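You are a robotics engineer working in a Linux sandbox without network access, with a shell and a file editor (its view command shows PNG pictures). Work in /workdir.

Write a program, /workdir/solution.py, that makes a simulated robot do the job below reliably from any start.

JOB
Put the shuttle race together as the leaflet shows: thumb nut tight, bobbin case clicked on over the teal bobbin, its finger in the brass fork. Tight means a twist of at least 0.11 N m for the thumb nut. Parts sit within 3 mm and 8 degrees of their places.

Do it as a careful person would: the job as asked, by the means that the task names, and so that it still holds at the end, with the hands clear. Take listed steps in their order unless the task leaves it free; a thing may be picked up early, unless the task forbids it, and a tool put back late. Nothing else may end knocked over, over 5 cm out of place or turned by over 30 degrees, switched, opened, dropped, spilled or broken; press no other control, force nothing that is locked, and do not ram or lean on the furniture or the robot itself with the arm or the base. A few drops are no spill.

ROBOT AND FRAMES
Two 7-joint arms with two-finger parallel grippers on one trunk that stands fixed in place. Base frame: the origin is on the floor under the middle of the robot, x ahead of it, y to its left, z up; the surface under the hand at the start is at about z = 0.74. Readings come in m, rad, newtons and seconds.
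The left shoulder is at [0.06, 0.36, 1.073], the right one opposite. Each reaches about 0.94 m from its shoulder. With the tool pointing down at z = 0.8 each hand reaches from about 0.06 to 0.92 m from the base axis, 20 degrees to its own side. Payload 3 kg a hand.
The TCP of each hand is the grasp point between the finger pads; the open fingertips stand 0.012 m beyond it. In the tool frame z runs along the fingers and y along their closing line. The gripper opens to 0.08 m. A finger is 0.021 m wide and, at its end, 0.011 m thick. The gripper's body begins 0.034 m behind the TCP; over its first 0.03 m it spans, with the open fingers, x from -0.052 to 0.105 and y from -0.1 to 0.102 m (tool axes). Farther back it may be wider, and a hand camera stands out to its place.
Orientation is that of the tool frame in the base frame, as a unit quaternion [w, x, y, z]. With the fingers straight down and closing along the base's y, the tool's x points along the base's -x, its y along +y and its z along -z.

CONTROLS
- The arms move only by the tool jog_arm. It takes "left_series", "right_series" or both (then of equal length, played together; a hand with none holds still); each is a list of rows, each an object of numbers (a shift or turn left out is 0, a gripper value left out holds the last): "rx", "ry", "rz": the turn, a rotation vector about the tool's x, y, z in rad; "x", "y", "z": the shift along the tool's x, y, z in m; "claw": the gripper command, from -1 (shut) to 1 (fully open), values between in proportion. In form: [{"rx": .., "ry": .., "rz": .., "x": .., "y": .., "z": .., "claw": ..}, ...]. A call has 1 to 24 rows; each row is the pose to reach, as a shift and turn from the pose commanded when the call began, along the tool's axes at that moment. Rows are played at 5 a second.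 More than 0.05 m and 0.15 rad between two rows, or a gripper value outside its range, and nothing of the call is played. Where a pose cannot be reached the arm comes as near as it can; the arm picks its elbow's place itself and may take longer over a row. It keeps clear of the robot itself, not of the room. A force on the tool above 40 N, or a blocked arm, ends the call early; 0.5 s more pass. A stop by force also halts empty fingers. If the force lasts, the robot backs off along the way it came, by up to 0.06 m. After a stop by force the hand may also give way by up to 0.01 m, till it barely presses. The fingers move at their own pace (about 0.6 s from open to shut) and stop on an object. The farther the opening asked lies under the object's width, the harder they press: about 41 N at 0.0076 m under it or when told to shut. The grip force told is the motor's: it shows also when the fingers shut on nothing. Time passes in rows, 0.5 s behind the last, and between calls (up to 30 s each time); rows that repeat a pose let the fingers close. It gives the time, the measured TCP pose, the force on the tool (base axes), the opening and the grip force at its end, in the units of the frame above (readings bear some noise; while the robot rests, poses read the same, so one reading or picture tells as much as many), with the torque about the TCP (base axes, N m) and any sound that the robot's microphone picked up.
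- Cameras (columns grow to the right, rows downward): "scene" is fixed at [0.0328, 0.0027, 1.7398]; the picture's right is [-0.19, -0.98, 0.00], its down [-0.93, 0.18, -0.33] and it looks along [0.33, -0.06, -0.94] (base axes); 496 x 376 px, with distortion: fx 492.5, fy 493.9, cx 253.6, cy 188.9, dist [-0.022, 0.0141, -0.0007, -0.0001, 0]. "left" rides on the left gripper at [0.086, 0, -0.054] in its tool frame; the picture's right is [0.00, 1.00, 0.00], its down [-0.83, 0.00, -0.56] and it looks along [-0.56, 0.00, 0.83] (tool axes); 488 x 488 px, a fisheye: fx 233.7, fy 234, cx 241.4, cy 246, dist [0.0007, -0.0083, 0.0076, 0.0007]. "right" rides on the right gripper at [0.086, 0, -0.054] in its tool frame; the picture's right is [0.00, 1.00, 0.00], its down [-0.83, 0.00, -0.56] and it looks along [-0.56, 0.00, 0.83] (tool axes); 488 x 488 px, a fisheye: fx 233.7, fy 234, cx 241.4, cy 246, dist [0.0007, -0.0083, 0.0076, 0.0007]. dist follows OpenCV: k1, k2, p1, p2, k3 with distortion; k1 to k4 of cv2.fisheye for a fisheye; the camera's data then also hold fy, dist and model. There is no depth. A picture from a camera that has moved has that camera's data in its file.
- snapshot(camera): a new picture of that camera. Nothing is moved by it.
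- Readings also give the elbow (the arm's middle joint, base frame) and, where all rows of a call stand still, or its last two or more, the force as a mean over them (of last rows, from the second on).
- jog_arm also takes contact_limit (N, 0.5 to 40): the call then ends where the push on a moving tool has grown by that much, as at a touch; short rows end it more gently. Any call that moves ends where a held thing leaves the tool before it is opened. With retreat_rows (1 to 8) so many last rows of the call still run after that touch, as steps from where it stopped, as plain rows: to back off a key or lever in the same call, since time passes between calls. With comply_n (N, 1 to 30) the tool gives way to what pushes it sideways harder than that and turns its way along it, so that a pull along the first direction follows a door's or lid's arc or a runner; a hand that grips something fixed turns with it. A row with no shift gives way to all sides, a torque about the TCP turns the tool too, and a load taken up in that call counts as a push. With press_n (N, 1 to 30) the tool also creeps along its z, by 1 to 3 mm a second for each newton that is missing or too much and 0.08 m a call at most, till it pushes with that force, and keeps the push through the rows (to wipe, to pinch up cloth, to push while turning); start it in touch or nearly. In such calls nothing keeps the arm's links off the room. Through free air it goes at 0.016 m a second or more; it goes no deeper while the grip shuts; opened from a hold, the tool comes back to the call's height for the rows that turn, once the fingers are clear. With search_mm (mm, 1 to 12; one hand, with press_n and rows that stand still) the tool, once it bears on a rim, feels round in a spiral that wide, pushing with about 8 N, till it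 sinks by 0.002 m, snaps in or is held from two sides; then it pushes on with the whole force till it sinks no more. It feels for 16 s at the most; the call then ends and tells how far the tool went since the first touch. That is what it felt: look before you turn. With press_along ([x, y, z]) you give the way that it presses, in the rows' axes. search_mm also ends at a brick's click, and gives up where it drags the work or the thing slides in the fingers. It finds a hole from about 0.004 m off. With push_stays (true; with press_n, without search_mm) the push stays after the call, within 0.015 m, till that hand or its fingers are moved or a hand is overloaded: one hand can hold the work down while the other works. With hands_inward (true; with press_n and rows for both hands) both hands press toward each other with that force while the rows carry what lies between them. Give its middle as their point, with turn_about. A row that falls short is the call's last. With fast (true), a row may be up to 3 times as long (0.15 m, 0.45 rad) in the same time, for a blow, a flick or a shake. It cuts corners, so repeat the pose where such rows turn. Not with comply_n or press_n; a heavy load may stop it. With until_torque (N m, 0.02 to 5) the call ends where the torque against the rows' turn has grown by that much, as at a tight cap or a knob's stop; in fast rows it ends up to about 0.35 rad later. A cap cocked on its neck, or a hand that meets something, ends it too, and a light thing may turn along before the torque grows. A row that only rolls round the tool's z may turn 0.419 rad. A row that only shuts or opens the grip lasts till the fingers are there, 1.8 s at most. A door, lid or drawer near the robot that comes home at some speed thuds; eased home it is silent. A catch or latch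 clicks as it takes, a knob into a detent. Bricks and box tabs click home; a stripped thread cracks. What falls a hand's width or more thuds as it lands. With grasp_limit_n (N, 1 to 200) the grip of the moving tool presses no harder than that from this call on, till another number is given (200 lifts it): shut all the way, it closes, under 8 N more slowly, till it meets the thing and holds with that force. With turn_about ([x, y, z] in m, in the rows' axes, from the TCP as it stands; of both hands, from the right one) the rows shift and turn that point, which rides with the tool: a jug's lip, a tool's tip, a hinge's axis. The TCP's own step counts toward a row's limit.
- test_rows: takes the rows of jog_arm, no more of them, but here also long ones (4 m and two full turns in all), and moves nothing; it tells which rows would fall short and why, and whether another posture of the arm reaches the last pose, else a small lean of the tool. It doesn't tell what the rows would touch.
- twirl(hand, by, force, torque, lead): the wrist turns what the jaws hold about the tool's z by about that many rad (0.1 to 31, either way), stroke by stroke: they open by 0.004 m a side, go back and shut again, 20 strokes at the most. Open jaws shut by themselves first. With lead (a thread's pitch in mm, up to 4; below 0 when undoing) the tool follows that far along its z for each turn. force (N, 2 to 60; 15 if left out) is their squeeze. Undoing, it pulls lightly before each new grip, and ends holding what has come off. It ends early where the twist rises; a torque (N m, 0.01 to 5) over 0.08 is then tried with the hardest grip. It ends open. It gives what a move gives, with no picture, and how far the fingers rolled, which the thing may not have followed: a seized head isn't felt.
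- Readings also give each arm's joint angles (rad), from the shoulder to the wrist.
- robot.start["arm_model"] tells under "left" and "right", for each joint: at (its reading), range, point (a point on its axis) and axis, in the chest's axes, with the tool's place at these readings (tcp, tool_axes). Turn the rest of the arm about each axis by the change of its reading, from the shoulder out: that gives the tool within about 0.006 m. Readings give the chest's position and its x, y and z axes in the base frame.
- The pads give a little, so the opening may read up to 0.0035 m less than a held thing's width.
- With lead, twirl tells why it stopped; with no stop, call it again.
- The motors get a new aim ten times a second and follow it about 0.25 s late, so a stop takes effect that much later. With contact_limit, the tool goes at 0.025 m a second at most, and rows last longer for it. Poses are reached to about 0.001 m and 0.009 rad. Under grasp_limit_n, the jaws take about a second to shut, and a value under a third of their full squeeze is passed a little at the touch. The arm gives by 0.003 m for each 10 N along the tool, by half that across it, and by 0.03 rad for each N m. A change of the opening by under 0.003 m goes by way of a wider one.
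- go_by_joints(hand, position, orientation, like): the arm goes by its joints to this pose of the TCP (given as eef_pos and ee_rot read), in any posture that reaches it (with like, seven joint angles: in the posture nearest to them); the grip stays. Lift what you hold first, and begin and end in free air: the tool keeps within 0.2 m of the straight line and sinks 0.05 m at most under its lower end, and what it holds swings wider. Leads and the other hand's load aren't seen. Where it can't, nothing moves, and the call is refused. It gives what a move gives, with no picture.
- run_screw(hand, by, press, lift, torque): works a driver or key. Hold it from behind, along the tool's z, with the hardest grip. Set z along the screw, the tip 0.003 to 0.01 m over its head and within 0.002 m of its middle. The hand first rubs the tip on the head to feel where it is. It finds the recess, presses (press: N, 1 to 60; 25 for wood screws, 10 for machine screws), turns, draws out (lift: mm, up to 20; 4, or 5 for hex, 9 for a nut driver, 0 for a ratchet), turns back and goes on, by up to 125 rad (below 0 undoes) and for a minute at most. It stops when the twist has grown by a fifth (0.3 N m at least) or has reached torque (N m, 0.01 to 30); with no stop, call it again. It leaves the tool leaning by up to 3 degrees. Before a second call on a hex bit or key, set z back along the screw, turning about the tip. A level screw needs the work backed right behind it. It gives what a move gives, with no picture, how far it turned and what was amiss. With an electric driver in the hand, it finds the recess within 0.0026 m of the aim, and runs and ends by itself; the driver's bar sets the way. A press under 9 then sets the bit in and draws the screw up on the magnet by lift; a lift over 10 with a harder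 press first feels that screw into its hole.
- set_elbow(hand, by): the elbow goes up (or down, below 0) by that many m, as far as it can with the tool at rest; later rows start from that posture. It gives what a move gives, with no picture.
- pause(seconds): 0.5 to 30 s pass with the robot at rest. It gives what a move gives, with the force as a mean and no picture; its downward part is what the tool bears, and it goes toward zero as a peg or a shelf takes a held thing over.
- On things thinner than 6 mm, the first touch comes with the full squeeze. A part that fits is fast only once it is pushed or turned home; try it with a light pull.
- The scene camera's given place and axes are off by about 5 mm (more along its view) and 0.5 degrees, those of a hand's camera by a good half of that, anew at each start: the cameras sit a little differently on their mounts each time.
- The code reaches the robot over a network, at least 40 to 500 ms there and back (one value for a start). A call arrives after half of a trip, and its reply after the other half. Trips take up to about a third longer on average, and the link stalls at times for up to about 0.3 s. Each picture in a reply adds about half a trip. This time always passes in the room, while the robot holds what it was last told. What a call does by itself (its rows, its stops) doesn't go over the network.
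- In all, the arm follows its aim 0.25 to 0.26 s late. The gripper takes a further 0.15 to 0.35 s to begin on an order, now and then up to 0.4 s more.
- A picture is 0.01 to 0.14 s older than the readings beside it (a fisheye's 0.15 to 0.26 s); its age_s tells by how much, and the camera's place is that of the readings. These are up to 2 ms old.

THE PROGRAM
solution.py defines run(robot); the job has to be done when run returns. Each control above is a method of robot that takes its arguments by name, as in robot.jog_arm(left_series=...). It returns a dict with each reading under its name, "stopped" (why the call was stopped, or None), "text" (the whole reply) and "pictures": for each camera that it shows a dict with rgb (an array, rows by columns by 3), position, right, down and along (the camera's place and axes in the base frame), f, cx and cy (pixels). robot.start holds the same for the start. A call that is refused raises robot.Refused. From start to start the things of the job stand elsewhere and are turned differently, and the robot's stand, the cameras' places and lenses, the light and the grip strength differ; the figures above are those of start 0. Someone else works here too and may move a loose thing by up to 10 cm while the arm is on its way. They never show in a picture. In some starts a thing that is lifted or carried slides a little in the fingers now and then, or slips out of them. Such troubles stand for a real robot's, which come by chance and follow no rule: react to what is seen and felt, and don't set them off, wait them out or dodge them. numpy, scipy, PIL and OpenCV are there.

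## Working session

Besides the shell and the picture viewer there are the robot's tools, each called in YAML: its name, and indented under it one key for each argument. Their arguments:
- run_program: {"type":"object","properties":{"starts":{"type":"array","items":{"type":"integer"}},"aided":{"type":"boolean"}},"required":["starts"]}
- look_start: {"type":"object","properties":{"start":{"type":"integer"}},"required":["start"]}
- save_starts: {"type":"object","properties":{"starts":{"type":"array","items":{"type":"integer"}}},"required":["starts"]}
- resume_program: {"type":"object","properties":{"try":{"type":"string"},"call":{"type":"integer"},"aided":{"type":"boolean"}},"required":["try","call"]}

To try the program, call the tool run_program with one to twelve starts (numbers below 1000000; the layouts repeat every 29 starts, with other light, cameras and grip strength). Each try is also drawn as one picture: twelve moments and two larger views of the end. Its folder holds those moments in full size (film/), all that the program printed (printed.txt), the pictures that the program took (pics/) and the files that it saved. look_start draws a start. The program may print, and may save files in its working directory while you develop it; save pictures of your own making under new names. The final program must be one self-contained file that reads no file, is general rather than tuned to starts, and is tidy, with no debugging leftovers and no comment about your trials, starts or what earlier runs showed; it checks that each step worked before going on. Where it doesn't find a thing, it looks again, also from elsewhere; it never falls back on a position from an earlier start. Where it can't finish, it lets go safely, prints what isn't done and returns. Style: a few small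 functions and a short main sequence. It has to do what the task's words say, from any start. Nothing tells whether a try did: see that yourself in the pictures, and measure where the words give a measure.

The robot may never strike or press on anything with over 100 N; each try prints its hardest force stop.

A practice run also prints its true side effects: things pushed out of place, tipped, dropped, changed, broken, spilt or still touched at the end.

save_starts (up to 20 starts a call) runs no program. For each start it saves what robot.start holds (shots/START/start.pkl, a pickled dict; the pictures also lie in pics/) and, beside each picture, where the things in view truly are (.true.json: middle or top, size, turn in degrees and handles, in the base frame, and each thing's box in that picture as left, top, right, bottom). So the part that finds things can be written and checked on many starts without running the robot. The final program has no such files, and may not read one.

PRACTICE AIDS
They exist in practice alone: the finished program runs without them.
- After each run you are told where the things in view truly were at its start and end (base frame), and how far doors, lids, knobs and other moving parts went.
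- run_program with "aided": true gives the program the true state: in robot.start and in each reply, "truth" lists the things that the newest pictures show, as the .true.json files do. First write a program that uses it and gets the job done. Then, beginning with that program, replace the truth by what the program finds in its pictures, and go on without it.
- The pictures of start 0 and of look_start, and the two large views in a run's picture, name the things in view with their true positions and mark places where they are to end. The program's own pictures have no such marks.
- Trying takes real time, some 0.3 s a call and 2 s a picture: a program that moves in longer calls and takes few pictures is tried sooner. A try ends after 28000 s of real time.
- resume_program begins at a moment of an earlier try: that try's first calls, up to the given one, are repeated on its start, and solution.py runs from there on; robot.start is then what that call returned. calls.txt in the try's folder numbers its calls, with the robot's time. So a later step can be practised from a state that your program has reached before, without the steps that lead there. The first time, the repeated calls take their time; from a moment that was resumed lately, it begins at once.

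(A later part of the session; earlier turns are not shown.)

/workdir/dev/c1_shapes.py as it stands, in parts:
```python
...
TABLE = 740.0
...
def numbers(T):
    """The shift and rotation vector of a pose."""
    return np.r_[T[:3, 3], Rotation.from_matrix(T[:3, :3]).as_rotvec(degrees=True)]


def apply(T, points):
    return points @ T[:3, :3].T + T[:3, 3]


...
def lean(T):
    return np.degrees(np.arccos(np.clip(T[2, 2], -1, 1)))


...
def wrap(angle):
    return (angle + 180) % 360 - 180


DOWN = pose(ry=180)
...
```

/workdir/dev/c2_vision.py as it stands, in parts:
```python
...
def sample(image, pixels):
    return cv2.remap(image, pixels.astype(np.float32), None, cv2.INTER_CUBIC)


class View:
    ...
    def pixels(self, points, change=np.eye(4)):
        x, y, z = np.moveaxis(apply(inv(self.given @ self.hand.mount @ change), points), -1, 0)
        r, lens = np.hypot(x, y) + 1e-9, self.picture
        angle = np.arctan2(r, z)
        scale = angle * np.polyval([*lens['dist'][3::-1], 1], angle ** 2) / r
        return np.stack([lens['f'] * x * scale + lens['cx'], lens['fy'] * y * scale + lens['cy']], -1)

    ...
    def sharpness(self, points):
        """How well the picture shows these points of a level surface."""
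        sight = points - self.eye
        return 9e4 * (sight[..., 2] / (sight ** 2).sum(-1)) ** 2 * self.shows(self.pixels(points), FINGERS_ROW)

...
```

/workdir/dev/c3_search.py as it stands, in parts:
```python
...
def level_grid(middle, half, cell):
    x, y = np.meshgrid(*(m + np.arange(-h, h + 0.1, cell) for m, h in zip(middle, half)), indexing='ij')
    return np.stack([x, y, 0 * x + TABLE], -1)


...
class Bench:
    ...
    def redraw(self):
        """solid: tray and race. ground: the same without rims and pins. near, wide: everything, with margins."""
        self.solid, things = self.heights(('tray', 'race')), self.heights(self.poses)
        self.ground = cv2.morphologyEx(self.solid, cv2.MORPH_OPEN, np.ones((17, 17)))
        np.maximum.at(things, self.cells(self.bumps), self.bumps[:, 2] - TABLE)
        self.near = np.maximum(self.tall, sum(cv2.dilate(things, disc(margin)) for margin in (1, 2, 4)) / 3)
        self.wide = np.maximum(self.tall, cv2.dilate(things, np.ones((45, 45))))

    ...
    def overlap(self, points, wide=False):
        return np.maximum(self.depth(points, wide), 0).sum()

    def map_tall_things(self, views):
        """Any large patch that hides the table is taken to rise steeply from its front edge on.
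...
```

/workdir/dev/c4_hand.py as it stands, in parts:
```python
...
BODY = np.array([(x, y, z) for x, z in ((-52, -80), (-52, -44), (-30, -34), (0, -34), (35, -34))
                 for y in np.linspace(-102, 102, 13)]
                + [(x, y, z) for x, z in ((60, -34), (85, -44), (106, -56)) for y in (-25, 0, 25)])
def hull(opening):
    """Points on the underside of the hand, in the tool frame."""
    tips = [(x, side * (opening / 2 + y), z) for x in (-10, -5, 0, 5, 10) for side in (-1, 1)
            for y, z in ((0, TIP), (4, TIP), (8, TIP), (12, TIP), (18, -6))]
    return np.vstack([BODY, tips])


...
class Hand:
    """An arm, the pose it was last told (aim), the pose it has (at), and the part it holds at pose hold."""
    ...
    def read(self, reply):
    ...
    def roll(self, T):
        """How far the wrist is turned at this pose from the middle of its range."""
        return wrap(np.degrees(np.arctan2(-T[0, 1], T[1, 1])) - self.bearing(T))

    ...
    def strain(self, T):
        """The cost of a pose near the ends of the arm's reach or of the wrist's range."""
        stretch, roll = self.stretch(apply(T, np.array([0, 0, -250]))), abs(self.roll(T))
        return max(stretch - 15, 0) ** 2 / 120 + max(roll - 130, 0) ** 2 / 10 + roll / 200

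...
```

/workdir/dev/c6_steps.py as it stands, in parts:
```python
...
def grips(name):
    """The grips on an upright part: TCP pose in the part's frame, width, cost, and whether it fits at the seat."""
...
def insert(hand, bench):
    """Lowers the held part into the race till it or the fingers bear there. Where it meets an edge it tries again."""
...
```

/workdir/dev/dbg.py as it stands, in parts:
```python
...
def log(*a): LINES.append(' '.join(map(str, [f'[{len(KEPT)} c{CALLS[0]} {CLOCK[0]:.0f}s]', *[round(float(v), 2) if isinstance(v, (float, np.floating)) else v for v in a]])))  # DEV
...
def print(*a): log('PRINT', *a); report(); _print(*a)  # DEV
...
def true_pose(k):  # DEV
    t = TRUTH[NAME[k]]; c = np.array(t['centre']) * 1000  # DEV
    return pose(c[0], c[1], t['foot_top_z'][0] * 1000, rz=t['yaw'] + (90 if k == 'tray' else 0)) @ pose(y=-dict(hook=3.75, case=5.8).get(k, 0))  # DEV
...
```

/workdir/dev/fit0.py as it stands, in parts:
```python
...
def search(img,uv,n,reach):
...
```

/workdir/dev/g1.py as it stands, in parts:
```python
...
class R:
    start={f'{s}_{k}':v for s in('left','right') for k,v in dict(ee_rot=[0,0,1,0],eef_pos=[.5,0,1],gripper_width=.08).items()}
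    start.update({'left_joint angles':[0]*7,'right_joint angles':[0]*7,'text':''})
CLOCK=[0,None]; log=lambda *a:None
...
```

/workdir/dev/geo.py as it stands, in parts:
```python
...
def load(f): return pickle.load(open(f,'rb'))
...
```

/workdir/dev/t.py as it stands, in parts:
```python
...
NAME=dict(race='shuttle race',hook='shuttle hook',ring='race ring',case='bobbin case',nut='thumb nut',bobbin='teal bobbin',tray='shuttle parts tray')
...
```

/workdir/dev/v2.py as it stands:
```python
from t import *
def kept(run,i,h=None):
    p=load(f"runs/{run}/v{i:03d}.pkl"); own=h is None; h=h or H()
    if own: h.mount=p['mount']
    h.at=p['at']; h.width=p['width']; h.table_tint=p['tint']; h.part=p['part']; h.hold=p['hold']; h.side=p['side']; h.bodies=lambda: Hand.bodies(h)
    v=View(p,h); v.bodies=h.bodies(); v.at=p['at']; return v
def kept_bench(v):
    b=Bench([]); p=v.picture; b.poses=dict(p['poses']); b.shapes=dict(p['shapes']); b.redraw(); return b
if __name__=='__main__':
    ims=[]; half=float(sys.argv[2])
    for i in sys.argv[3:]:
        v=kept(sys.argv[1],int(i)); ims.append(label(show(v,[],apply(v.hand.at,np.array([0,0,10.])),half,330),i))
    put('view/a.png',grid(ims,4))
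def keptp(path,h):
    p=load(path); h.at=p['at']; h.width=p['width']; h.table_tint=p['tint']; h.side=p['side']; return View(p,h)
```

View /workdir/view/a.png

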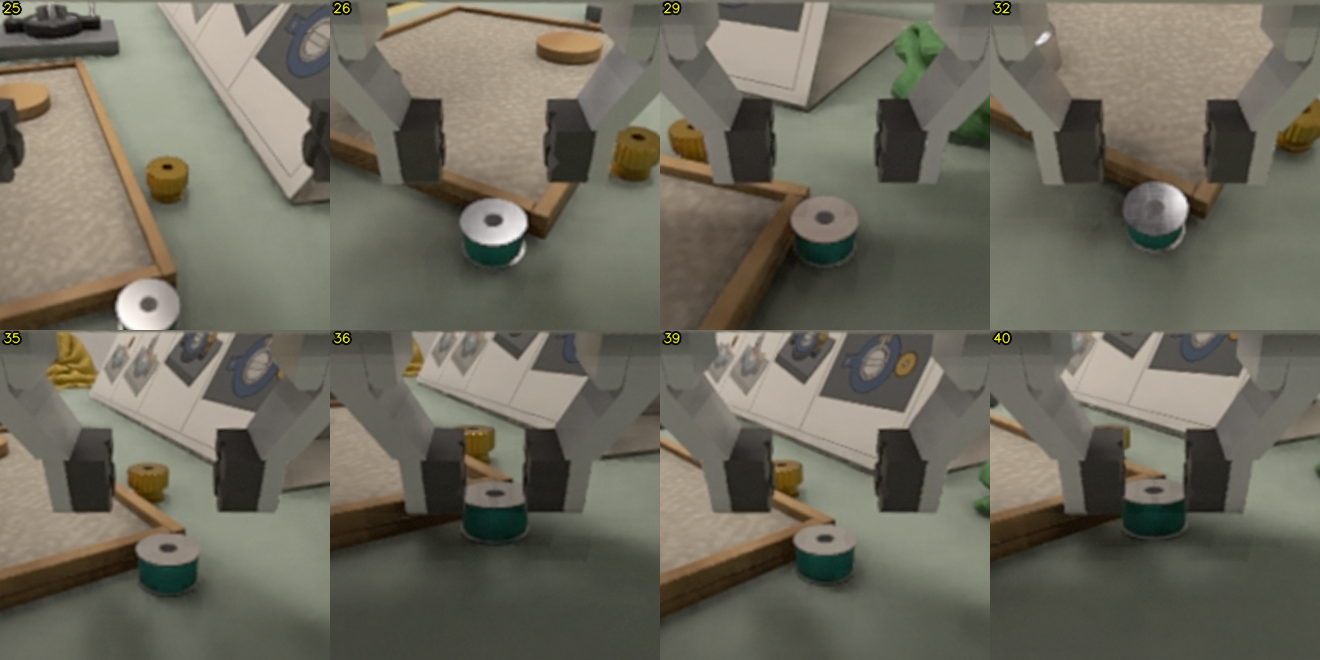

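```bash
cd /workdir && cat > dev/g2.py <<'EOF'
from v2 import *
import sys,t
class R:
    start={f'{s}_{k}':v for s in('left','right') for k,v in dict(ee_rot=[0,0,1,0],eef_pos=[.5,0,1],gripper_width=.08).items()}
    start.update({'left_joint angles':[0]*7,'right_joint angles':[0]*7,'text':''})
t.CLOCK=[0,None]; t.log=lambda *a:None
def full_bench(run,i):
    v=kept(run,i); b=kept_bench(v); b.hands=[Hand(R,'left'),Hand(R,'right')]
    mounts={}
    for k in range(9,i+1):
        p=load(f'runs/{run}/v{k:03d}.pkl'); mounts[p['side']]=p['mount'],p['tint']
    vs=[kept(run,k) for k in range(1,9)]
    for u in vs: u.hand.mount,u.hand.table_tint=mounts[u.hand.side]
    b.map_tall_things(vs); return v,b,vs
def mosaic(vs,c,half,res):
    g=level_grid(c,half,res)[::-1,::-1]; w=np.array([u.sharpness(g) for u in vs]); im=np.array([sample(u.picture['rgb'],u.pixels(g)) for u in vs])
    return g,np.take_along_axis(im,w.argmax(0)[None,...,None],0)[0]
if __name__=='__main__':
    v,b,vs=full_bench(sys.argv[1],int(sys.argv[2])); name=sys.argv[3]
    T=b.poses.pop(name) if name in b.poses else true_pose(v.picture['truth'],name); b.redraw()
    g,im=mosaic(vs,(580,-50),(330,620),1); im=gam(im,0.7).copy(); tall=b.read(b.tall,g)-TABLE
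    for lv,col in (1,(255,0,0)),(40,(255,255,0)),(80,(0,255,255)):
        m=(tall>lv).astype(np.uint8); im[(m-cv2.erode(m,np.ones((3,3))))>0]=col
    put('view/a.png',im)
    for h in b.hands:
        rows=[]
        for G,w,c,f in grips(name):
            P=apply(T@G,hull(w+8)); n=len(BODY)
            rows.append((c+h.strain(T@G)+b.overlap(P), c,h.strain(T@G),b.overlap(P[:n]),b.overlap(P[n:]),h.roll(T@G),lean(T@G@DOWN),w,*G[:3,3]))
        print(h.side); print(np.array(sorted(rows)[:6]).round(1)); print(np.array(sorted([r for r in rows if r[4]<1])[:6]).round(1))
EOF
python3 dev/g2.py 047_start1 26 bobbin; python3 -c "
import json,glob
import pickle
p=pickle.load(open('runs/047_start1/v026.pkl','rb'))
for k,t in p['truth'].items(): print(k,t['centre'],t.get('size'),t.get('yaw'),t.get('foot_top_z'))"
```

```text
left
[[ 135.4   17.5  109.2    0.     8.7   68.9   14.    20.2   -8.6    5.    20.1]
 [ 135.6   17.5  109.4    0.     8.7 -111.1   14.    20.2   -8.6    5.    20.1]
 [ 137.3   17.5  101.2    0.    18.6   58.8   14.    20.2   -7.6    6.4   20.1]
 [ 137.6   17.5  101.5    0.    18.6 -121.2   14.    20.2   -7.6    6.4   20.1]
 [ 140.3   17.5   97.6    0.    25.2   48.7   14.    20.2   -6.4    7.6   20.1]
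 [ 140.8   17.5   98.2    0.    25.2 -131.3   14.    20.2   -6.4    7.6   20.1]]
[[147.3  17.5 129.    0.8   0.   28.7  14.   20.2   1.4  -3.8  20.1]
 [155.3  17.5 137.    0.8   0.   18.7  14.   20.2   0.7  -4.   20.1]
 [158.2  14.  137.    7.2   0.   18.7  14.   20.2   0.7  -4.   16.6]
 [182.8  14.5 143.5  24.8   0.    8.7  14.   20.2   0.   -1.1  20.1]
 [191.   17.5 148.7  24.8   0.    8.8  14.   20.2  -0.   -4.1  20.1]
 [193.3  11.  143.5  38.8   0.    8.7  14.   20.2   0.   -1.1  16.6]]
right
[[  17.3   10.5    0.3    0.     6.5   57.1   14.    20.2   -0.5    2.9   20.1]
 [  17.3   14.5    0.6    0.8    1.4 -122.4   14.    20.2    0.2   -1.1   20.1]
 [  18.4   10.5    0.6    0.8    6.5 -122.9   14.    20.2   -0.5    2.9   20.1]
 [  18.9   17.5    0.6    0.8    0.  -112.2   14.    20.2    1.4   -3.8   20.1]
 [  18.9   17.5    0.6    0.8    0.  -122.1   14.    20.2    0.7   -4.    20.1]
 [  21.1    7.5    0.4    1.9   11.3   77.8    0.    20.2    2.    -3.5   18.5]]
[[  18.9   17.5    0.6    0.8    0.  -112.2   14.    20.2    1.4   -3.8   20.1]
 [  18.9   17.5    0.6    0.8    0.  -122.1   14.    20.2    0.7   -4.    20.1]
 [  21.8   14.     0.6    7.2    0.  -122.1   14.    20.2    0.7   -4.    16.6]
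 [  24.2   17.5    0.3    6.4    0.    67.8   14.    20.2    1.4   -3.8   20.1]
 [  27.1   17.5    0.1    8.9    0.6   28.4   14.    20.2   -3.4   -9.3   20.1]
 [  30.9   14.5    0.2   16.2    0.    47.6   14.    20.2   -0.    -1.1   20.1]]
shuttle race [0.605, -0.077, 0.761] [0.116, 0.072, 0.043] -8.0 [0.74, 0.783]
shuttle hook [0.606, -0.073, 0.771] [0.042, 0.035, 0.018] -6.0 [0.762, 0.779]
teal bobbin [0.606, -0.385, 0.746] [0.02, 0.019, 0.012] -108.0 [0.74, 0.751]
race ring [0.49, 0.071, 0.746] [0.088, 0.054, 0.013] -139.0 [0.74, 0.753]
thumb nut [0.635, -0.319, 0.748] [0.02, 0.02, 0.016] -35.0 [0.74, 0.756]
bobbin case [0.511, -0.334, 0.755] [0.025, 0.036, 0.018] 46.0 [0.746, 0.764]
leaflet [0.813, -0.154, 0.873] [0.42, 0.193, 0.265] -99.0 [0.74, 1.005]
shuttle parts tray [0.525, -0.26, 0.747] [0.23, 0.19, 0.015] -90.0 [0.74, 0.755]
yellow t-shirt [0.756, 0.299, 0.777] None None None
green long-sleeved top [0.753, -0.503, 0.769] None None None
```

View /workdir/view/a.png

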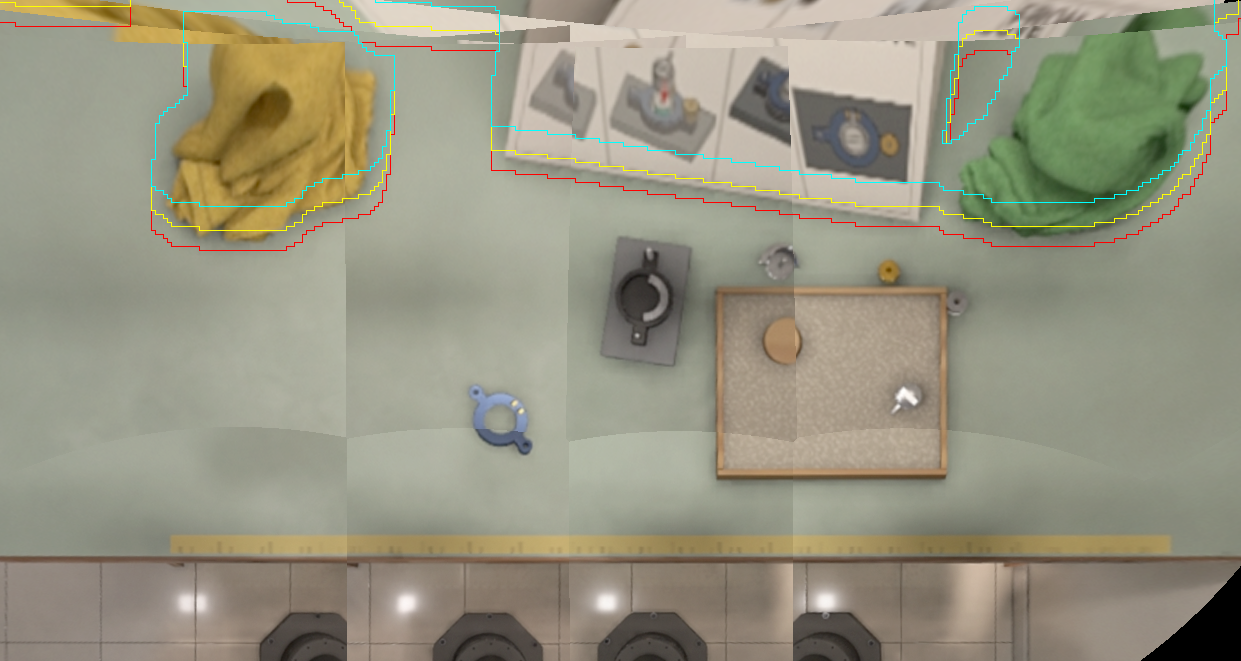

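```bash
cd /workdir && cat > dev/h1.py <<'EOF'
from t import *
import os,re
rows=[]
for d in sorted(glob.glob('runs/04*')+glob.glob('runs/03[5-9]*')+glob.glob('runs/05*')):
    fs=sorted(glob.glob(d+'/v*.pkl')); prev=None
    for f in fs:
        try: p=load(f)
        except Exception: continue
        if 'part' not in p or NAME['hook'] not in p.get('truth',{}): prev=None; continue
        if p['part']=='hook':
            rel=wrap(np.degrees(np.arctan2(p['at'][1,1],p['at'][0,1]))-90-p['truth'][NAME['hook']]['yaw']); rel=(rel+90)%180-90
            if prev is not None and prev['part'] is None:
                r0=wrap(np.degrees(np.arctan2(prev['at'][1,1],prev['at'][0,1]))-90-prev['truth'][NAME['hook']]['yaw']); r0=(r0+90)%180-90
                rows.append([d[5:],round(r0,1),round(p['width'],1),[round(rel,1)]])
            elif rows: rows[-1][-1].append(round(rel,1))
        prev=p
for r in sorted(rows,key=lambda r:r[1]): print(*r)
EOF
python3 dev/h1.py | sed 's/np.float64//g' | cut -c1-150
```

```text
040_start0 -88.1 27.6 [(-88.1), (-81.9), (-81.7), (-81.7), (-81.7), (-81.7), (-81.7), (-81.7), (-88.7)]
045_start0 -87.9 27.5 [(-87.9), (-88.1), (-87.7)]
040_start0 -87.4 27.4 [(-84.4)]
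047_start10 -81.8 27.1 [(-82.3), (-81.9)]
047_start11 -19.0 16.7 [(-19.5), (-19.4)]
047_start12 -17.9 16.4 [(-18.4)]
047_start12 -12.4 16.7 [(-12.4)]
045_start14 -9.8 17.5 [(-8.8), (53.1)]
045_start14 -7.1 16.8 [(-7.1), (-3.8), (-3.5), (-3.5), (-3.4)]
044_start14 -5.8 16.5 [(-4.8), (-5.6)]
043_start12 -5.1 16.6 [(-5.0)]
044_start12 -5.0 16.4 [(-4.5), (-2.7), (-3.1)]
045_start12 -4.8 16.6 [(-4.8)]
043_start100 -2.1 16.4 [(-1.1), (-1.6), (-1.5)]
047_start15 -2.0 16.6 [(-2.0), (-1.6)]
044_start4 -0.5 16.5 [(-1.0), (-0.3)]
047_start15 -0.3 16.6 [(2.2)]
045_start28 -0.1 16.4 [(-0.1), (-0.8), (-0.8), (-0.8)]
044_start21 0.3 16.7 [(0.6), (0.5)]
047_start7 0.6 16.4 [(0.6), (1.0), (1.0), (1.0)]
044_start4 0.9 16.5 [(1.3)]
044_start21 1.1 16.7 [(1.1)]
043_start93 1.2 16.5 [(0.2), (-0.0)]
047_start12 1.2 16.6 [(6.2), (5.5), (5.5), (5.5), (3.4), (3.5), (3.5), (2.9), (3.5), (3.4), (3.4)]
047_start3 1.2 16.6 [(0.2), (-0.2), (-0.2), (-0.2), (0.1), (0.1), (0.7), (0.6)]
043_start12 1.3 16.3 [(1.3), (0.0), (0.5)]
047_start8 1.3 16.8 [(1.3), (1.0), (1.5), (1.5)]
045_start12 1.6 16.1 [(0.6), (0.8)]
044_start4 1.7 16.5 [(1.7)]
047_start9 1.7 16.6 [(0.7), (0.4)]
047_start12 2.0 16.0 [(2.4), (1.8), (1.8), (1.8), (1.8)]
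044_start2 2.1 16.6 [(2.1), (1.1), (0.3), (0.3)]
044_start28 2.1 16.4 [(2.1), (2.1)]
043_start21 4.7 16.8 [(4.8), (-0.3), (-0.4), (-0.5), (-0.5), (-0.5), (-1.1), (-1.1), (-1.5), (-0.9), (-0.8), (-1.5), (-1.5), (-1.0), (-1.1)]
043_start21 10.5 17.0 [(11.5)]
047_start7 28.8 16.3 [(28.7)]
047_start5 37.4 16.6 [(37.4), (38.0)]
047_start1 87.2 27.7 [(87.2), (87.4)]
```

```bash
cd /workdir && cat > dev/s1.py <<'EOF'
import re,glob,collections,numpy as np
S=collections.defaultdict(list)
for f in sorted(glob.glob('runs/04[3-9]*/log.txt')+glob.glob('runs/05*/log.txt')):
    L=open(f).read().split('\n')
    for i,l in enumerate(L):
        m=re.search(r'inspect (\w+) (\w+) \[\(([-\d.]+), (\d+)\).*\] \[(.*)\]',l)
        if m:
            e=np.array(m[5].split(),float)
            if len(e)<6: continue
            right=np.hypot(*e[:2])<3 and abs(e[4]-e[5])<12
            nxt=' '.join(L[i+1:i+4]); s=re.search(r'sits \w+ \[(.*?)\]',nxt); seat=s and np.hypot(*np.array(s[1].split(),float)[:2])<4
            S[m[2],'right' if right else 'wrong',bool(seat)].append(float(m[3]))
for k in sorted(S): v=sorted(S[k]); print(k,len(v),v[:14] if k[1]=='right' else v[-14:], np.median(v))
EOF
python3 dev/s1.py
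```

```text
('bobbin', 'right', False) 48 [0.34, 0.34, 0.44, 0.44, 0.48, 0.51, 0.51, 0.52, 0.54, 0.55, 0.55, 0.55, 0.56, 0.56] 0.61
('bobbin', 'right', True) 22 [0.4, 0.4, 0.44, 0.44, 0.46, 0.46, 0.48, 0.49, 0.49, 0.51, 0.51, 0.52, 0.52, 0.54] 0.515
('bobbin', 'wrong', False) 147 [0.2, 0.2, 0.2, 0.22, 0.22, 0.22, 0.22, 0.22, 0.22, 0.23, 0.23, 0.23, 0.31, 0.68] 0.02
('bobbin', 'wrong', True) 1 [0.47] 0.47
('case', 'right', False) 34 [0.3, 0.3, 0.31, 0.31, 0.32, 0.32, 0.38, 0.38, 0.42, 0.42, 0.44, 0.44, 0.45, 0.45] 0.47
('case', 'right', True) 51 [0.35, 0.35, 0.35, 0.35, 0.36, 0.36, 0.37, 0.37, 0.38, 0.38, 0.39, 0.39, 0.39, 0.39] 0.44
('case', 'wrong', False) 26 [0.13, 0.14, 0.15, 0.15, 0.15, 0.15, 0.17, 0.18, 0.19, 0.2, 0.32, 0.35, 0.39, 0.4] 0.135
('hook', 'right', False) 59 [0.43, 0.43, 0.43, 0.43, 0.45, 0.46, 0.46, 0.46, 0.47, 0.49, 0.49, 0.49, 0.49, 0.49] 0.54
('hook', 'right', True) 25 [0.4, 0.4, 0.42, 0.42, 0.48, 0.49, 0.49, 0.49, 0.51, 0.52, 0.52, 0.54, 0.54, 0.55] 0.54
('hook', 'wrong', False) 84 [0.2, 0.21, 0.22, 0.22, 0.22, 0.22, 0.23, 0.23, 0.23, 0.23, 0.24, 0.24, 0.24, 0.25] 0.11
('nut', 'right', False) 17 [0.47, 0.48, 0.48, 0.52, 0.54, 0.55, 0.56, 0.57, 0.58, 0.6, 0.61, 0.61, 0.61, 0.62] 0.58
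('nut', 'right', True) 33 [0.44, 0.44, 0.45, 0.46, 0.48, 0.48, 0.48, 0.48, 0.49, 0.49, 0.49, 0.5, 0.5, 0.5] 0.5
('nut', 'wrong', False) 346 [0.33, 0.34, 0.34, 0.34, 0.34, 0.34, 0.34, 0.34, 0.34, 0.34, 0.35, 0.35, 0.35, 0.38] 0.28
('ring', 'right', False) 65 [0.55, 0.59, 0.59, 0.6, 0.61, 0.62, 0.62, 0.63, 0.63, 0.63, 0.64, 0.64, 0.64, 0.64] 0.68
('ring', 'right', True) 17 [0.51, 0.59, 0.59, 0.59, 0.6, 0.6, 0.62, 0.63, 0.63, 0.64, 0.64, 0.64, 0.65, 0.65] 0.63
```

```bash
cd /workdir && grep -H "inspect .* case" runs/04[3-9]*/log.txt | awk '{ if (match($0, /\[\(0\.(2|3[0-6]|4,|39)/)) print }' | cut -c6-200 | head -40; grep -H "inspect .* bobbin \[(0\.\(68\|47\|31\)" runs/04[3-9]*/log.txt | cut -c6-200
```

```text
043_start93/log.txt:[54 c295 496s] inspect right case [(0.39, 89), (0.39, 89), (0.18, 6), (0.17, 0), (0.17, 0)] [ 4.9 -3.4 21.2  2.1 89.4 90. ]
043_start93/log.txt:[58 c316 534s] inspect right case [(0.2, 0), (0.18, 6), (0.18, 8), (0.17, 174), (0.15, 176)] [ 2.1 10.8  9.  86.6  0.  90. ]
043_start93/log.txt:[58 c316 534s] inspect right case [(0.4, 88), (0.4, 88), (0.2, 0), (0.18, 6), (0.18, 8)] [ 5.9 -0.  20.8  3.9 87.9 90. ]
044_start14/log.txt:[74 c408 673s] inspect left case [(0.35, 91), (0.31, 87), (0.31, 87), (0.29, 87), (0.27, 87)] [-4.9  2.5 21.7  2.8 90.7 90. ]
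044_start14/log.txt:[105 c595 945s] inspect left case [(0.4, 1), (0.39, 4), (0.36, 3), (0.3, 0), (0.3, 0)] [-1.   0.4  1.8  1.4  1.4  0. ]
044_start14/log.txt:[105 c595 945s] inspect left case [(0.4, 1), (0.39, 4), (0.36, 3), (0.3, 0), (0.3, 0)] [-1.   0.4  1.8  1.4  1.4  0. ]
044_start2/log.txt:[64 c327 554s] inspect right case [(0.32, 73), (0.24, 73), (0.23, 105), (0.22, 105), (0.19, 0)] [213.8 115.2  14.5  67.8  72.7   0. ]
044_start2/log.txt:[78 c390 649s] inspect right case [(0.32, 8), (0.28, 0), (0.14, 178), (0.12, 2), (0.12, 0)] [ 1.2  1.5  3.9 -1.6  8.2  0. ]
044_start2/log.txt:[78 c390 649s] inspect right case [(0.32, 8), (0.28, 0), (0.14, 178), (0.12, 2), (0.12, 0)] [ 1.2  1.5  3.9 -1.6  8.2  0. ]
044_start2/log.txt:[96 c456 765s] inspect right case [(0.31, 0), (0.31, 0), (0.23, 9), (0.22, 5), (0.21, 7)] [ 1.5  0.1 -1.7 -0.7  0.   0. ]
044_start2/log.txt:[96 c456 765s] inspect right case [(0.31, 0), (0.31, 0), (0.23, 9), (0.22, 5), (0.21, 7)] [ 1.5  0.1 -1.7 -0.7  0.   0. ]
045_start14/log.txt:[70 c403 771s] inspect right case [(0.39, 3), (0.36, 3), (0.34, 0), (0.34, 3), (0.31, 0)] [ 1.2  0.1  1.7 -2.   3.5  0. ]
045_start14/log.txt:[70 c403 771s] inspect right case [(0.39, 3), (0.36, 3), (0.34, 0), (0.34, 3), (0.31, 0)] [ 1.2  0.1  1.7 -2.   3.5  0. ]
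047_start5/log.txt:[84 c423 725s] inspect right case [(0.35, 0), (0.35, 0), (0.31, 5), (0.24, 1), (0.18, 3)] [ 0.2  0.8 -1.3  0.1  0.   0. ]
047_start5/log.txt:[84 c423 725s] inspect right case [(0.35, 0), (0.35, 0), (0.31, 5), (0.24, 1), (0.18, 3)] [ 0.2  0.8 -1.3  0.1  0.   0. ]
047_start5/log.txt:[87 c437 748s] inspect right case [(0.36, 0), (0.36, 0), (0.34, 9), (0.33, 7), (0.18, 177)] [ 1.5  0.5 -0.3 -1.3  0.   0. ]
047_start5/log.txt:[87 c437 748s] inspect right case [(0.36, 0), (0.36, 0), (0.34, 9), (0.33, 7), (0.18, 177)] [ 1.5  0.5 -0.3 -1.3  0.   0. ]
047_start9/log.txt:[77 c421 674s] inspect left case [(0.35, 7), (0.35, 7), (0.34, 0), (0.33, 0), (0.32, 0)] [ 1.2 -1.3  3.5  3.8  6.8  0. ]
047_start9/log.txt:[77 c421 674s] inspect left case [(0.35, 7), (0.35, 7), (0.34, 0), (0.33, 0), (0.32, 0)] [ 1.2 -1.3  3.5  3.8  6.8  0. ]
047_start9/log.txt:[80 c434 694s] inspect left case [(0.39, 0), (0.36, 5), (0.33, 6), (0.21, 21), (0.2, 4)] [ 0.9 -0.3 -1.3  0.5  0.   0. ]
047_start9/log.txt:[80 c434 694s] inspect left case [(0.39, 0), (0.36, 5), (0.33, 6), (0.21, 21), (0.2, 176)] [ 0.9 -0.3 -1.3  0.5  0.   0. ]
047_start1/log.txt:[58 c260 444s] inspect right bobbin [(0.68, 0), (0.68, 0), (0.61, 4), (0.58, 6), (0.57, 8)] [ 0.1  0.5 -0.   0.   0.   0. ]
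047_start11/log.txt:[29 c119 221s] inspect right bobbin [(0.68, 0), (0.63, 4), (0.62, 5), (0.18, 7), (0.16, 2)] [ -0.4   0.2   0.   -0.    0.  180. ]
047_start11/log.txt:[34 c147 278s] inspect right bobbin [(0.47, 3), (0.46, 3), (0.46, 3), (0.44, 0), (0.44, 0)] [  0.5   1.3   0.7  -0.    3.1 180. ]
047_start5/log.txt:[28 c120 228s] inspect left bobbin [(0.31, 85), (0.31, 85), (0.23, 0), (0.22, 96), (0.19, 96)] [-266.3  809.8   21.9   -0.    85.2    0. ]
```

```bash
cd /workdir && grep -v "follow\|ALT" runs/047_start10/log.txt | grep -A45 "located case" | head -70 | cut -c1-200; grep -B4 -A12 "row 15" runs/047_start7/log.txt | cut -c1-220
```

```text
[49 c282 523s] located case [-0.2  0.2  0.5  0.   0.8  0. ]
[49 c282 523s] sits case [317.63 430.9  -23.24 129.28   0.82] ('true', array([320.8, 429.2,   0. , 129. ]), 0)
[49 c282 523s] grip right case [ -0.   0.  20. -50.] 24.6 cost 0.5 0.39 roll -100.77
[49 c285 534s]   SHORT right [ 553.2 -447.9  786.7] -100.97 [ 0.1   0.44 -0.24  2.37  0.26  0.34  0.8 ] : row 1
[49 c285 534s]   elbow [ 0.63  0.58 -0.71  2.32  0.83  0.49  0.4 ] [ 0.1   0.44 -0.24  2.37  0.26  0.34  0.8 ] [ 0.2 -0.1 -0.4] 1.5 
[50 c287 535s] hover case 0.61 [-0.04  0.16  0.    0.39  0.27 -0.37]
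[51 c293 544s] in hand case 0.56 [-0.    0.01 -0.15 -0.43  0.54 -0.89] 23.9 [-0.2 -0.5  0.6 -0.1  0.6  0. ]
[51 c293 544s] gripped case short -0.18 width 23.9 24.6 12.9
[51 c297 571s]   SHORT right [570.7  84.8 810.8] 78.54 [ 0.7   0.74  0.02  1.68 -0.02  0.72 -2.15] : row 1
[51 c297 571s]   elbow [ 0.2   0.86  0.6   1.65 -0.61  0.83 -1.81] [ 0.7   0.74  0.02  1.68 -0.02  0.72 -2.15] [-0.9  0.3  0.3] 1.6 
[52 c300 573s] in hand case 0.56 [ 0.04  0.12 -0.13 -0.28  0.58 -1.11] 23.9 [-0.4  0.2  0.8 -0.1  0.6  1. ]
[52 c303 579s] insert right case [0. 0.] above 1.5 base [-0.25 -0.28 33.28 -0.18] tips 41.1 ('true', array([ 1.3, -0.6, 33. ,  1. ]), 1)
[53 c306 582s] in hand case 0.55 [ 0.08  0.29 -0.17 -0.32  0.7  -1.22] 23.9 [-0.1 -0.8  0.7 -0.2  0.7  1. ]
[53 c309 588s] insert right case [-0.07  0.07] above 1.5 base [-0.15  0.18 33.28 -0.3 ] tips 41.1 ('true', array([ 0.5,  0. , 33. ,  1. ]), 1)
[54 c313 592s] in hand case 0.56 [ 0.05  0.27 -0.16 -0.33  0.58 -1.26] 23.9 [-0.6 -0.9  1.  -0.1  0.6  1. ]
[54 c316 598s] insert right case [ 0.02 -0.2 ] above 1.5 base [ 0.15 -0.31 33.28  0.14] tips 41.1 ('true', array([ 1.4, -0.6, 33. ,  2. ]), 1)
[55 c319 601s] in hand case 0.51 [ 0.01  0.26 -0.17 -0.23  0.88 -1.25] 23.9 [-0.1 -0.4  1.3 -0.7  0.9  1. ]
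[55 c322 606s] insert right case [0.18 0.24] above 5.2 base [ 0.53  0.76 36.98  0.05] tips 44.8 ('true', array([ 1.3,  0.8, 37. ,  3. ]), 0)
[56 c325 609s] in hand case 0.58 [ 0.14  0.22 -0.25 -0.68  0.07 -2.35] 23.8 [-0.5 -0.3  0.6 -0.6  0.6  0. ]
[56 c328 615s] insert right case [-0.39 -0.07] above 1.4 base [-0.06  0.55 33.18  0.19] tips 41.0 ('true', array([ 0.7,  0. , 33. ,  3. ]), 0)
[57 c331 618s] in hand case 0.59 [ 0.14  0.23 -0.26 -0.75  0.01 -2.36] 23.8 [ 0.1 -0.3  0.2 -0.5  0.7  0. ]
[57 c334 624s] insert right case [ 0.42 -0.27] above 1.6 base [-0.31  0.18 33.38  0.14] tips 41.2 ('true', array([ 0.7,  0. , 33. ,  3. ]), 0)
[58 c337 627s] in hand case 0.59 [ 0.16  0.24 -0.26 -0.58 -0.03 -2.33] 23.8 [-0.3 -0.7  0.4 -0.6  0.5  0. ]
[58 c340 632s] insert right case [-0.16  0.58] above 5.3 base [ 0.42  1.09 37.08  0.07] tips 44.9 ('true', array([ 1.3,  0.8, 37. ,  3. ]), 0)
[59 c343 635s] in hand case 0.59 [ 0.13  0.23 -0.24 -0.67  0.04 -2.36] 23.8 [ 0.1 -0.6 -0.1 -0.5  0.6  0. ]
[59 c347 641s] insert right case [-0.32 -0.62] above 2.9 base [-0.25 -0.13 34.68  0.1 ] tips 42.5 ('true', array([ 0.7,  0. , 34. ,  3. ]), 1)
[60 c351 645s] in hand case 0.56 [ 0.35  0.18 -0.27 -0.98 -1.21 -3.19] 23.8 [-0.6  0.   0.9  0.3  1.5  1. ]
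[60 c354 651s] insert right case [0.75 0.27] above 5.4 base [ 0.21  1.1  37.18  0.06] tips 45.0 ('true', array([ 1.3,  0.8, 37. ,  3. ]), 1)
[61 c357 653s] in hand case 0.56 [ 0.3   0.19 -0.24 -0.94 -1.16 -3.21] 23.8 [-0.2 -1.   1.3  0.3  1.5  1. ]
[61 c360 659s] insert right case [-0.83  0.34] above 1.4 base [-0.45  0.14 33.18  0.09] tips 41.0 ('true', array([ 0.7,  0. , 33. ,  3. ]), 1)
[61 c360 659s] PRINT Looking again: the case does not go in.
[63 c373 684s] inspect right case [(0.55, 0), (0.53, 0), (0.53, 1), (0.53, 1), (0.53, 1)] [-0.4  0.   0.4 -0.1  0.3  0. ]
[63 c373 684s] located case [-0.6 -0.2  0.5 -0.   1.2  0. ]
[63 c373 684s] sits case [   9.82 -124.1   -23.22  -62.17    1.18] ('true', array([   9.9, -124.3,    0. ,  -62. ]), 0)
[63 c373 684s] grip right case [   0.    0.   20. -130.] 24.6 cost 0.37 0.0 roll -73.5
[64 c377 692s] hover case 0.54 [-0.04 -0.17  0.08 -0.01  0.11 -0.7 ]
[65 c383 701s] in hand case 0.48 [ 0.13  0.32 -0.13 -0.08 -0.84  0.05] 23.9 [-0.7  0.5  0.6 -0.   0.5  0. ]
[65 c383 701s] gripped case short -0.27 width 23.9 24.6 12.2
[66 c387 710s] in hand case 0.49 [ 0.12  0.47 -0.06 -0.1  -0.64  0.01] 23.9 [-0.8 -0.5  0.9  0.   0.6  1. ]
[66 c390 716s] insert right case [0. 0.] above 3.3 base [-1.19 -0.27 35.17  0.11] tips 42.9 ('true', array([-0.3, -0.8, 34. , -1. ]), 2)
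[67 c393 718s] in hand case 0.47 [-0.39  0.54 -0.12  0.18  2.45 -0.01] 23.8 [-0.7 -0.5  1.2  1.   2.5  2. ]
[67 c396 724s] insert right case [-0.07  0.07] above 1.8 base [ 0.19 -0.21 33.68  0.14] tips 41.4 ('true', array([ 1.1, -0.6, 33. , -1. ]), 1)
[68 c399 727s] in hand case 0.52 [-0.45  0.45 -0.13  0.36  2.16  0.53] 23.8 [-0.5  0.4  0.4  0.5  1.1  1. ]
[68 c402 733s] insert right case [ 0.02 -0.2 ] above 2.0 base [-0.59  0.25 33.91 -0.01] tips 41.6 ('true', array([ 0.4,  0. , 33. ,  0. ]), 1)
[69 c405 736s] in hand case 0.52 [-0.47  0.46 -0.07  0.48  2.15  0.42] 23.8 [0.1 0.6 1.1 0.1 0.7 1. ]
[69 c408 742s] insert right case [0.18 0.24] above 1.9 base [-0.27 -0.69 33.74  0.11] tips 41.5 ('true', array([ 0.6, -1.4, 33. , -1. ]), 1)
[70 c411 745s] in hand case 0.54 [-0.53  0.37 -0.25  0.53  2.26  0.65] 23.8 [-0.7  0.1  0.4  0.9  0.6  1. ]
[70 c414 751s] insert right case [-0.39 -0.07] above 1.7 base [-1.07 -0.23 33.73 -0.11] tips 41.3 ('true', array([-0.3, -0.8, 33. , -1. ]), 1)
[71 c417 754s] in hand case 0.52 [-0.45  0.43  0.05  0.32  2.38  0.57] 23.8 [-0.7  0.2  0.2  1.   1.1  1. ]
[71 c420 760s] insert right case [ 0.42 -0.27] above 1.8 base [-0.23 -0.29 33.52  0.  ] tips 41.4 ('true', array([ 0.6, -1.4, 33. , -1. ]), 1)
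[72 c423 762s] in hand case 0.52 [-0.42  0.49  0.05  0.56  2.22  0.79] 23.8 [ 0.  -0.1  0.2  0.7  1.3  1. ]
[72 c426 768s] insert right case [-0.16  0.58] above 5.2 base [-0.8   0.33 36.92 -0.2 ] tips 44.8 ('true', array([ 0.3,  0. , 37. , -1. ]), 1)
[73 c429 771s] in hand case 0.51 [-0.56  0.57 -0.03  1.11  3.37  1.47] 23.8 [0.1 0.4 0.2 0.  1.2 1. ]
[73 c432 776s] insert right case [-0.32 -0.62] above 2.2 base [-0.1  -0.08 34.01 -0.04] tips 41.8 ('true', array([ 1.1, -0.6, 34. , -1. ]), 0)
[74 c435 779s] in hand case 0.5 [-0.7   0.49 -0.11  1.03  3.25  1.01] 23.8 [-0.   0.1  0.4  1.4  1.2  0. ]
[74 c438 785s] insert right case [0.75 0.27] above 4.4 base [ 0.22  0.57 36.3   0.43] tips 44.0 ('true', array([ 1.6,  0.3, 35. , -2. ]), 4)
[75 c442 789s] in hand case 0.47 [-1.39  0.54 -0.12  1.06  6.71  2.44] 23.7 [-0.9 -0.4  0.7  0.9  2.9  4. ]
[75 c445 794s] insert right case [-0.83  0.34] above 4.9 base [-1.44 -0.15 36.96 -0.02] tips 44.5 ('true', array([ 0.3,  0. , 37. , -1. ]), 0)
[75 c445 794s] PRINT Looking again: the case does not go in.
[77 c457 817s] inspect right case [(0.52, 3), (0.52, 3), (0.51, 3), (0.51, 3), (0.49, 0)] [-0.3  0.2 -0.  -0.6  2.9  0. ]
[77 c457 817s] located case [-0.3  0.1 -0.  -0.6  3.   0. ]
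[77 c457 817s] sits case [  13.25 -124.85  -23.69    3.3     2.97] ('true', array([  13.5, -124.8,    0. ,    4. ]), 0)
[77 c457 817s] grip right case [   0.    0.   20. -130.] 24.6 cost 0.04 0.0 roll -8.28
[78 c460 822s] hover case 0.5 [ 0.31 -0.16  0.06  0.01  0.1  -0.57]
[79 c466 831s] in hand case 0.5 [ 0.71  0.67 -0.82  1.91 -1.88  0.42] 24.1 [ 0.1 -0.   0.8 -0.   0.5  0. ]
[79 c466 831s] gripped case short -1.16 width 24.1 24.6 12.1
[80 c470 840s] in hand case 0.51 [ 0.7   0.44 -0.68  1.67 -1.63  0.5 ] 24.1 [ 0.4 -0.1  1.3 -0.4  2.5  3. ]
[80 c473 845s] insert right case [0. 0.] above 4.1 base [-0.69  0.55 36.86 -0.01] tips 43.7 ('true', array([ 0.4,  0. , 37. ,  0. ]), 2)
[81 c476 848s] in hand case 0.49 [ 0.55  0.41 -0.59  1.43 -1.48 -0.02] 24.1 [0.3 0.5 0.7 0.1 2.2 2. ]
[81 c479 854s] insert right case [-0.07  0.07] above 3.5 base [-0.6   0.79 36.26  0.04] tips 43.1 ('true', array([ 0.4,  0. , 36. ,  0. ]), 1)
[19 c73 158s]    follow tray 0.58 [ 0.37  0.42 -0.4 ] [-0.4  0.2  0.  -0.3  0.   0. ]
[19 c73 158s] hover hook 0.41 [-0.27  0.62  0.17  0.11 -0.09 -2.38]
[20 c79 168s] in hand hook 0.42 [ 0.55 -0.04 -1.38 -0.52  0.63  0.82] 16.3 [ 1.1  0.4  1.4 -0.   0.8  0. ]
[20 c79 168s] gripped hook short -0.1 width 16.3 17.4 21.0
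[20 c81 175s] PRINT Looking again: stopped in row 15 (left hand): the force on the tool changed by as much as was asked; the commanded pose now lies on the row's line, as far along as the tool got.
[20 c83 182s]   jog  [  3.01 -95.71  -7.81  -0.36   0.12  60.53] {'contact_limit': 8}
[21 c89 190s]    follow tray 0.66 [-0.2  -0.27  0.1 ] [-0.6 -0.1  0.  -0.2  0.   0. ]
[22 c93 195s]    follow race 0.64 [-0.41  0.66 -0.03] [ 0.5  0.4  0.  -0.6  0.   0. ]
[22 c93 195s] inspect left hook [(0.5, 0), (0.49, 0), (0.49, 1), (0.19, 161), (0.16, 0)] [-0.3  0.3  0.   0.8  0.   0. ]
[22 c93 195s] located hook [-0.3  0.3  0.   0.9  0.   0. ]
[22 c93 195s] sits hook [-132.32   79.68  -22.01  -93.5     0.  ] ('true', array([-131.7,   80.3,    0. ,  -95. ]), 0)
[22 c93 195s] grip left hook [  0.    6.1  18.5 180. ] 17.4 cost 0.43 0.04 roll -85.4
[23 c96 201s]    follow tray 0.58 [ 0.02 -0.13 -0.09] [-0.6 -0.2  0.  -0.3  0.   0. ]
[23 c96 201s]    follow race 0.51 [ 0.76 -0.09  0.09] [ 0.3  1.1  0.  -0.5  0.   0. ]
[23 c96 201s] hover hook 0.4 [-0.09  0.22  0.13  0.02 -0.02 -1.7 ]
[24 c102 211s] in hand hook 0.42 [ 0.72 -0.05 -1.03  0.04  0.06  2.36] 16.4 [-0.1  0.2  1.  -1.5  0.1  0. ]
[24 c102 211s] gripped hook short -1.0 width 16.4 17.4 21.5
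```

```bash
cd /workdir && cat > dev/s2.py <<'EOF'
import re,glob,collections,numpy as np,sys
S=collections.defaultdict(list)
for f in sorted(sum([glob.glob(f'runs/{p}*/log.txt') for p in sys.argv[1:]],[])):
    for l in open(f):
        m=re.search(r"insert (\w+) (\w+) \[(.*?)\] above ([-\d.]+) base \[(.*?)\] tips ([\d.]+) \('true', array\(\[(.*?)\]\), (\d+)",l)
        if m:
            t=np.array(m[7].split(','),float); b=np.array(m[5].split(),float)
            S[m[2]].append((t[2],float(m[4]),b[2],float(m[6])))
for k in S:
    a=np.array(S[k]); print(k)
    for z in np.unique(a[:,0]):
        r=a[a[:,0]==z]; print('  true',z,len(r),'above',np.sort(r[:,1]).round(1)[[0,len(r)//2,-1]],'base',np.sort(r[:,2]).round(1)[[0,len(r)//2,-1]],'tips',np.sort(r[:,3])[[0,len(r)//2,-1]])
EOF
python3 dev/s2.py 044 045 046 047
```

```text
hook
  true 6.0 1 above [-0.1 -0.1 -0.1] base [21.9 21.9 21.9] tips [28.3 28.3 28.3]
  true 22.0 19 above [-1.3  0.   0.7] base [20.7 22.1 22.7] tips [28.  28.9 31.2]
  true 24.0 1 above [2.7 2.7 2.7] base [24.7 24.7 24.7] tips [31.2 31.2 31.2]
  true 26.0 3 above [2.9 3.9 4.6] base [24.9 25.9 26.6] tips [33.2 34.  34.4]
  true 27.0 17 above [3.6 4.9 6.2] base [25.6 27.2 28.2] tips [32.7 34.  35.4]
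  true 28.0 12 above [5.4 6.7 6.9] base [27.6 29.1 29.3] tips [33.4 34.8 35.8]
bobbin
  true 33.0 2 above [-0.2  0.   0. ] base [32.9 33.4 33.4] tips [36.8 37.  37. ]
  true 34.0 11 above [-0.1  0.   0.2] base [33.2 33.8 36.1] tips [36.9 37.  37.2]
  true 35.0 5 above [-0.2  0.   0.1] base [34.5 34.7 34.9] tips [36.8 37.  37.1]
  true 39.0 1 above [4.6 4.6 4.6] base [39.2 39.2 39.2] tips [41.6 41.6 41.6]
ring
  true 28.0 12 above [-9.4 -0.1  0.9] base [27.7 28.1 28.9] tips [28.6 33.7 34.3]
  true 29.0 1 above [2. 2. 2.] base [30. 30. 30.] tips [34.7 34.7 34.7]
  true 30.0 4 above [3.5 3.6 3.6] base [31.5 31.6 31.6] tips [36.9 37.  37. ]
  true 31.0 4 above [-0.7  3.6  3.7] base [31.5 31.6 31.7] tips [36.9 37.1 37.3]
  true 32.0 3 above [-1.   0.3  4.2] base [31.7 32.2 32.7] tips [37.  37.4 38.3]
  true 33.0 2 above [5.8 6.2 6.2] base [33.8 34.2 34.2] tips [38.5 39.2 39.2]
  true 35.0 1 above [7.9 7.9 7.9] base [35.9 35.9 35.9] tips [40.7 40.7 40.7]
  true 37.0 2 above [ 9.9 10.2 10.2] base [37.9 38.2 38.2] tips [42.6 43.6 43.6]
  true 39.0 2 above [12.8 12.9 12.9] base [40.8 40.9 40.9] tips [46.2 47.1 47.1]
  true 41.0 4 above [ 8.8 13.1 14.1] base [41.  41.5 42.1] tips [46.5 46.9 48.5]
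nut
  true 38.0 13 above [-2.  -0.9  0.8] base [36.5 37.6 39.3] tips [40.4 41.6 50. ]
  true 39.0 2 above [-1.   1.6  1.6] base [37.5 40.1 40.1] tips [40.1 44.1 44.1]
  true 41.0 6 above [2.2 2.8 3.2] base [40.7 41.3 41.7] tips [44.7 45.  45.3]
  true 42.0 4 above [2.6 3.4 3.5] base [41.1 41.9 42. ] tips [44.4 45.8 46. ]
case
  true 25.0 1 above [-2.4 -2.4 -2.4] base [26.3 26.3 26.3] tips [37.2 37.2 37.2]
  true 27.0 1 above [-2. -2. -2.] base [25.8 25.8 25.8] tips [37.6 37.6 37.6]
  true 28.0 4 above [-2.7 -2.4 -2.3] base [28.2 29.3 29.6] tips [36.9  37.2  37.29]
  true 29.0 5 above [-2.7 -2.4 -2.2] base [28.5 29.3 29.6] tips [36.9 37.2 37.4]
  true 31.0 1 above [2.1 2.1 2.1] base [30.2 30.2 30.2] tips [41.7 41.7 41.7]
  true 32.0 2 above [0.6 1.2 1.2] base [32.  33.1 33.1] tips [40.2 40.8 40.8]
  true 33.0 16 above [-0.2  1.5  3.9] base [32.5 33.3 35. ] tips [39.4  41.1  43.49]
  true 34.0 8 above [1.3 2.9 9.6] base [33.9 34.4 35.2] tips [40.9 42.5 49.2]
  true 35.0 17 above [ 3.5  9.5 11.4] base [34.9 35.3 42.7] tips [43.1  49.09 51.  ]
  true 36.0 14 above [ 3.5  5.2 10.3] base [35.1 37.1 37.8] tips [43.1 44.8 49.9]
  true 37.0 15 above [3.8 4.9 9. ] base [36.3 36.8 37.7] tips [43.4  44.51 48.6 ]
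```

```bash
cd /workdir && sed -n 76,90p runs/047_start7/calls.txt; python3 - <<'EOF'
import sys; sys.path.insert(0,'dev')
from g2 import *
for i in 19,20,21,22:
    v=kept('047_start7',i); p=v.picture; print(i,numbers(p['at']@DOWN),p['side'],np.array(p['joints']))
v,b,vs=full_bench('047_start7',20)
print({k:numbers(T)[[0,1,2,5]] for k,T in b.poses.items()})
g,im=mosaic(vs,(580,-50),(330,620),1); im=gam(im,0.7).copy(); tall=b.read(b.tall,g)-TABLE
for lv,col in (1,(255,0,0)),(40,(255,255,0)),(80,(0,255,255)):
    m=(tall>lv).astype(np.uint8); im[(m-cv2.erode(m,np.ones((3,3))))>0]=col
put('view/a.png',im)
EOF
grep "grip left hook\|located hook" runs/047_start7/log.txt
```

```text
76 165.1 s jog_arm
77 166.4 s pause
78 167.8 s pause
79 168.1 s snapshot
80 170.4 s jog_arm
81 175.3 s jog_arm
82 180.8 s jog_arm
83 182.1 s pause
84 183.9 s jog_arm
85 185.4 s jog_arm
86 187.1 s jog_arm
87 188.4 s pause
88 189.7 s pause
89 190.0 s snapshot
90 192.1 s jog_arm
19 [468.5  122.1  781.5    0.16  -0.16 159.83] left [ 0.27  0.4   0.21  2.45 -0.28  0.3  -2.76]
20 [469.9  121.9  758.4    0.    -0.16 159.72] left [ 0.3   0.47  0.17  2.43 -0.32  0.26 -2.73]
21 [ 404.     50.8   811.     -0.15    0.3  -138.89] left [ 0.66  0.29  0.07  2.51 -0.06  0.35 -1.65]
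22 [ 445.7    90.    813.5     0.43    0.29 -128.97] left [ 0.64  0.3  -0.02  2.49  0.    0.36 -1.64]
{'tray': array([524.61, -59.84, 740.  ,  -0.31]), 'race': array([478.97, 239.95, 740.  , 108.41]), 'bobbin': array([ 482.92, -115.26,  745.2 ,    0.  ]), 'ring': array([ 640.31, -118.07,  740.  ,  -72.  ]), 'nut': array([383.3 , -72.58, 740.  ,   0.  ]), 'case': array([629.48, 130.1 , 740.  ,  92.57])}
[18 c69 147s] located hook [ 0.6 -0.1 -0.   0.8  0.   0. ]
[18 c69 147s] grip left hook [  -2.86    5.39   18.5  -152.  ] 17.4 cost 2.03 0.08 roll -125.08
[22 c93 195s] located hook [-0.3  0.3  0.   0.9  0.   0. ]
[22 c93 195s] grip left hook [  0.    6.1  18.5 180. ] 17.4 cost 0.43 0.04 roll -85.4
[29 c130 259s] located hook [-0.8 -0.5  0.   0.8  0.   0. ]
```

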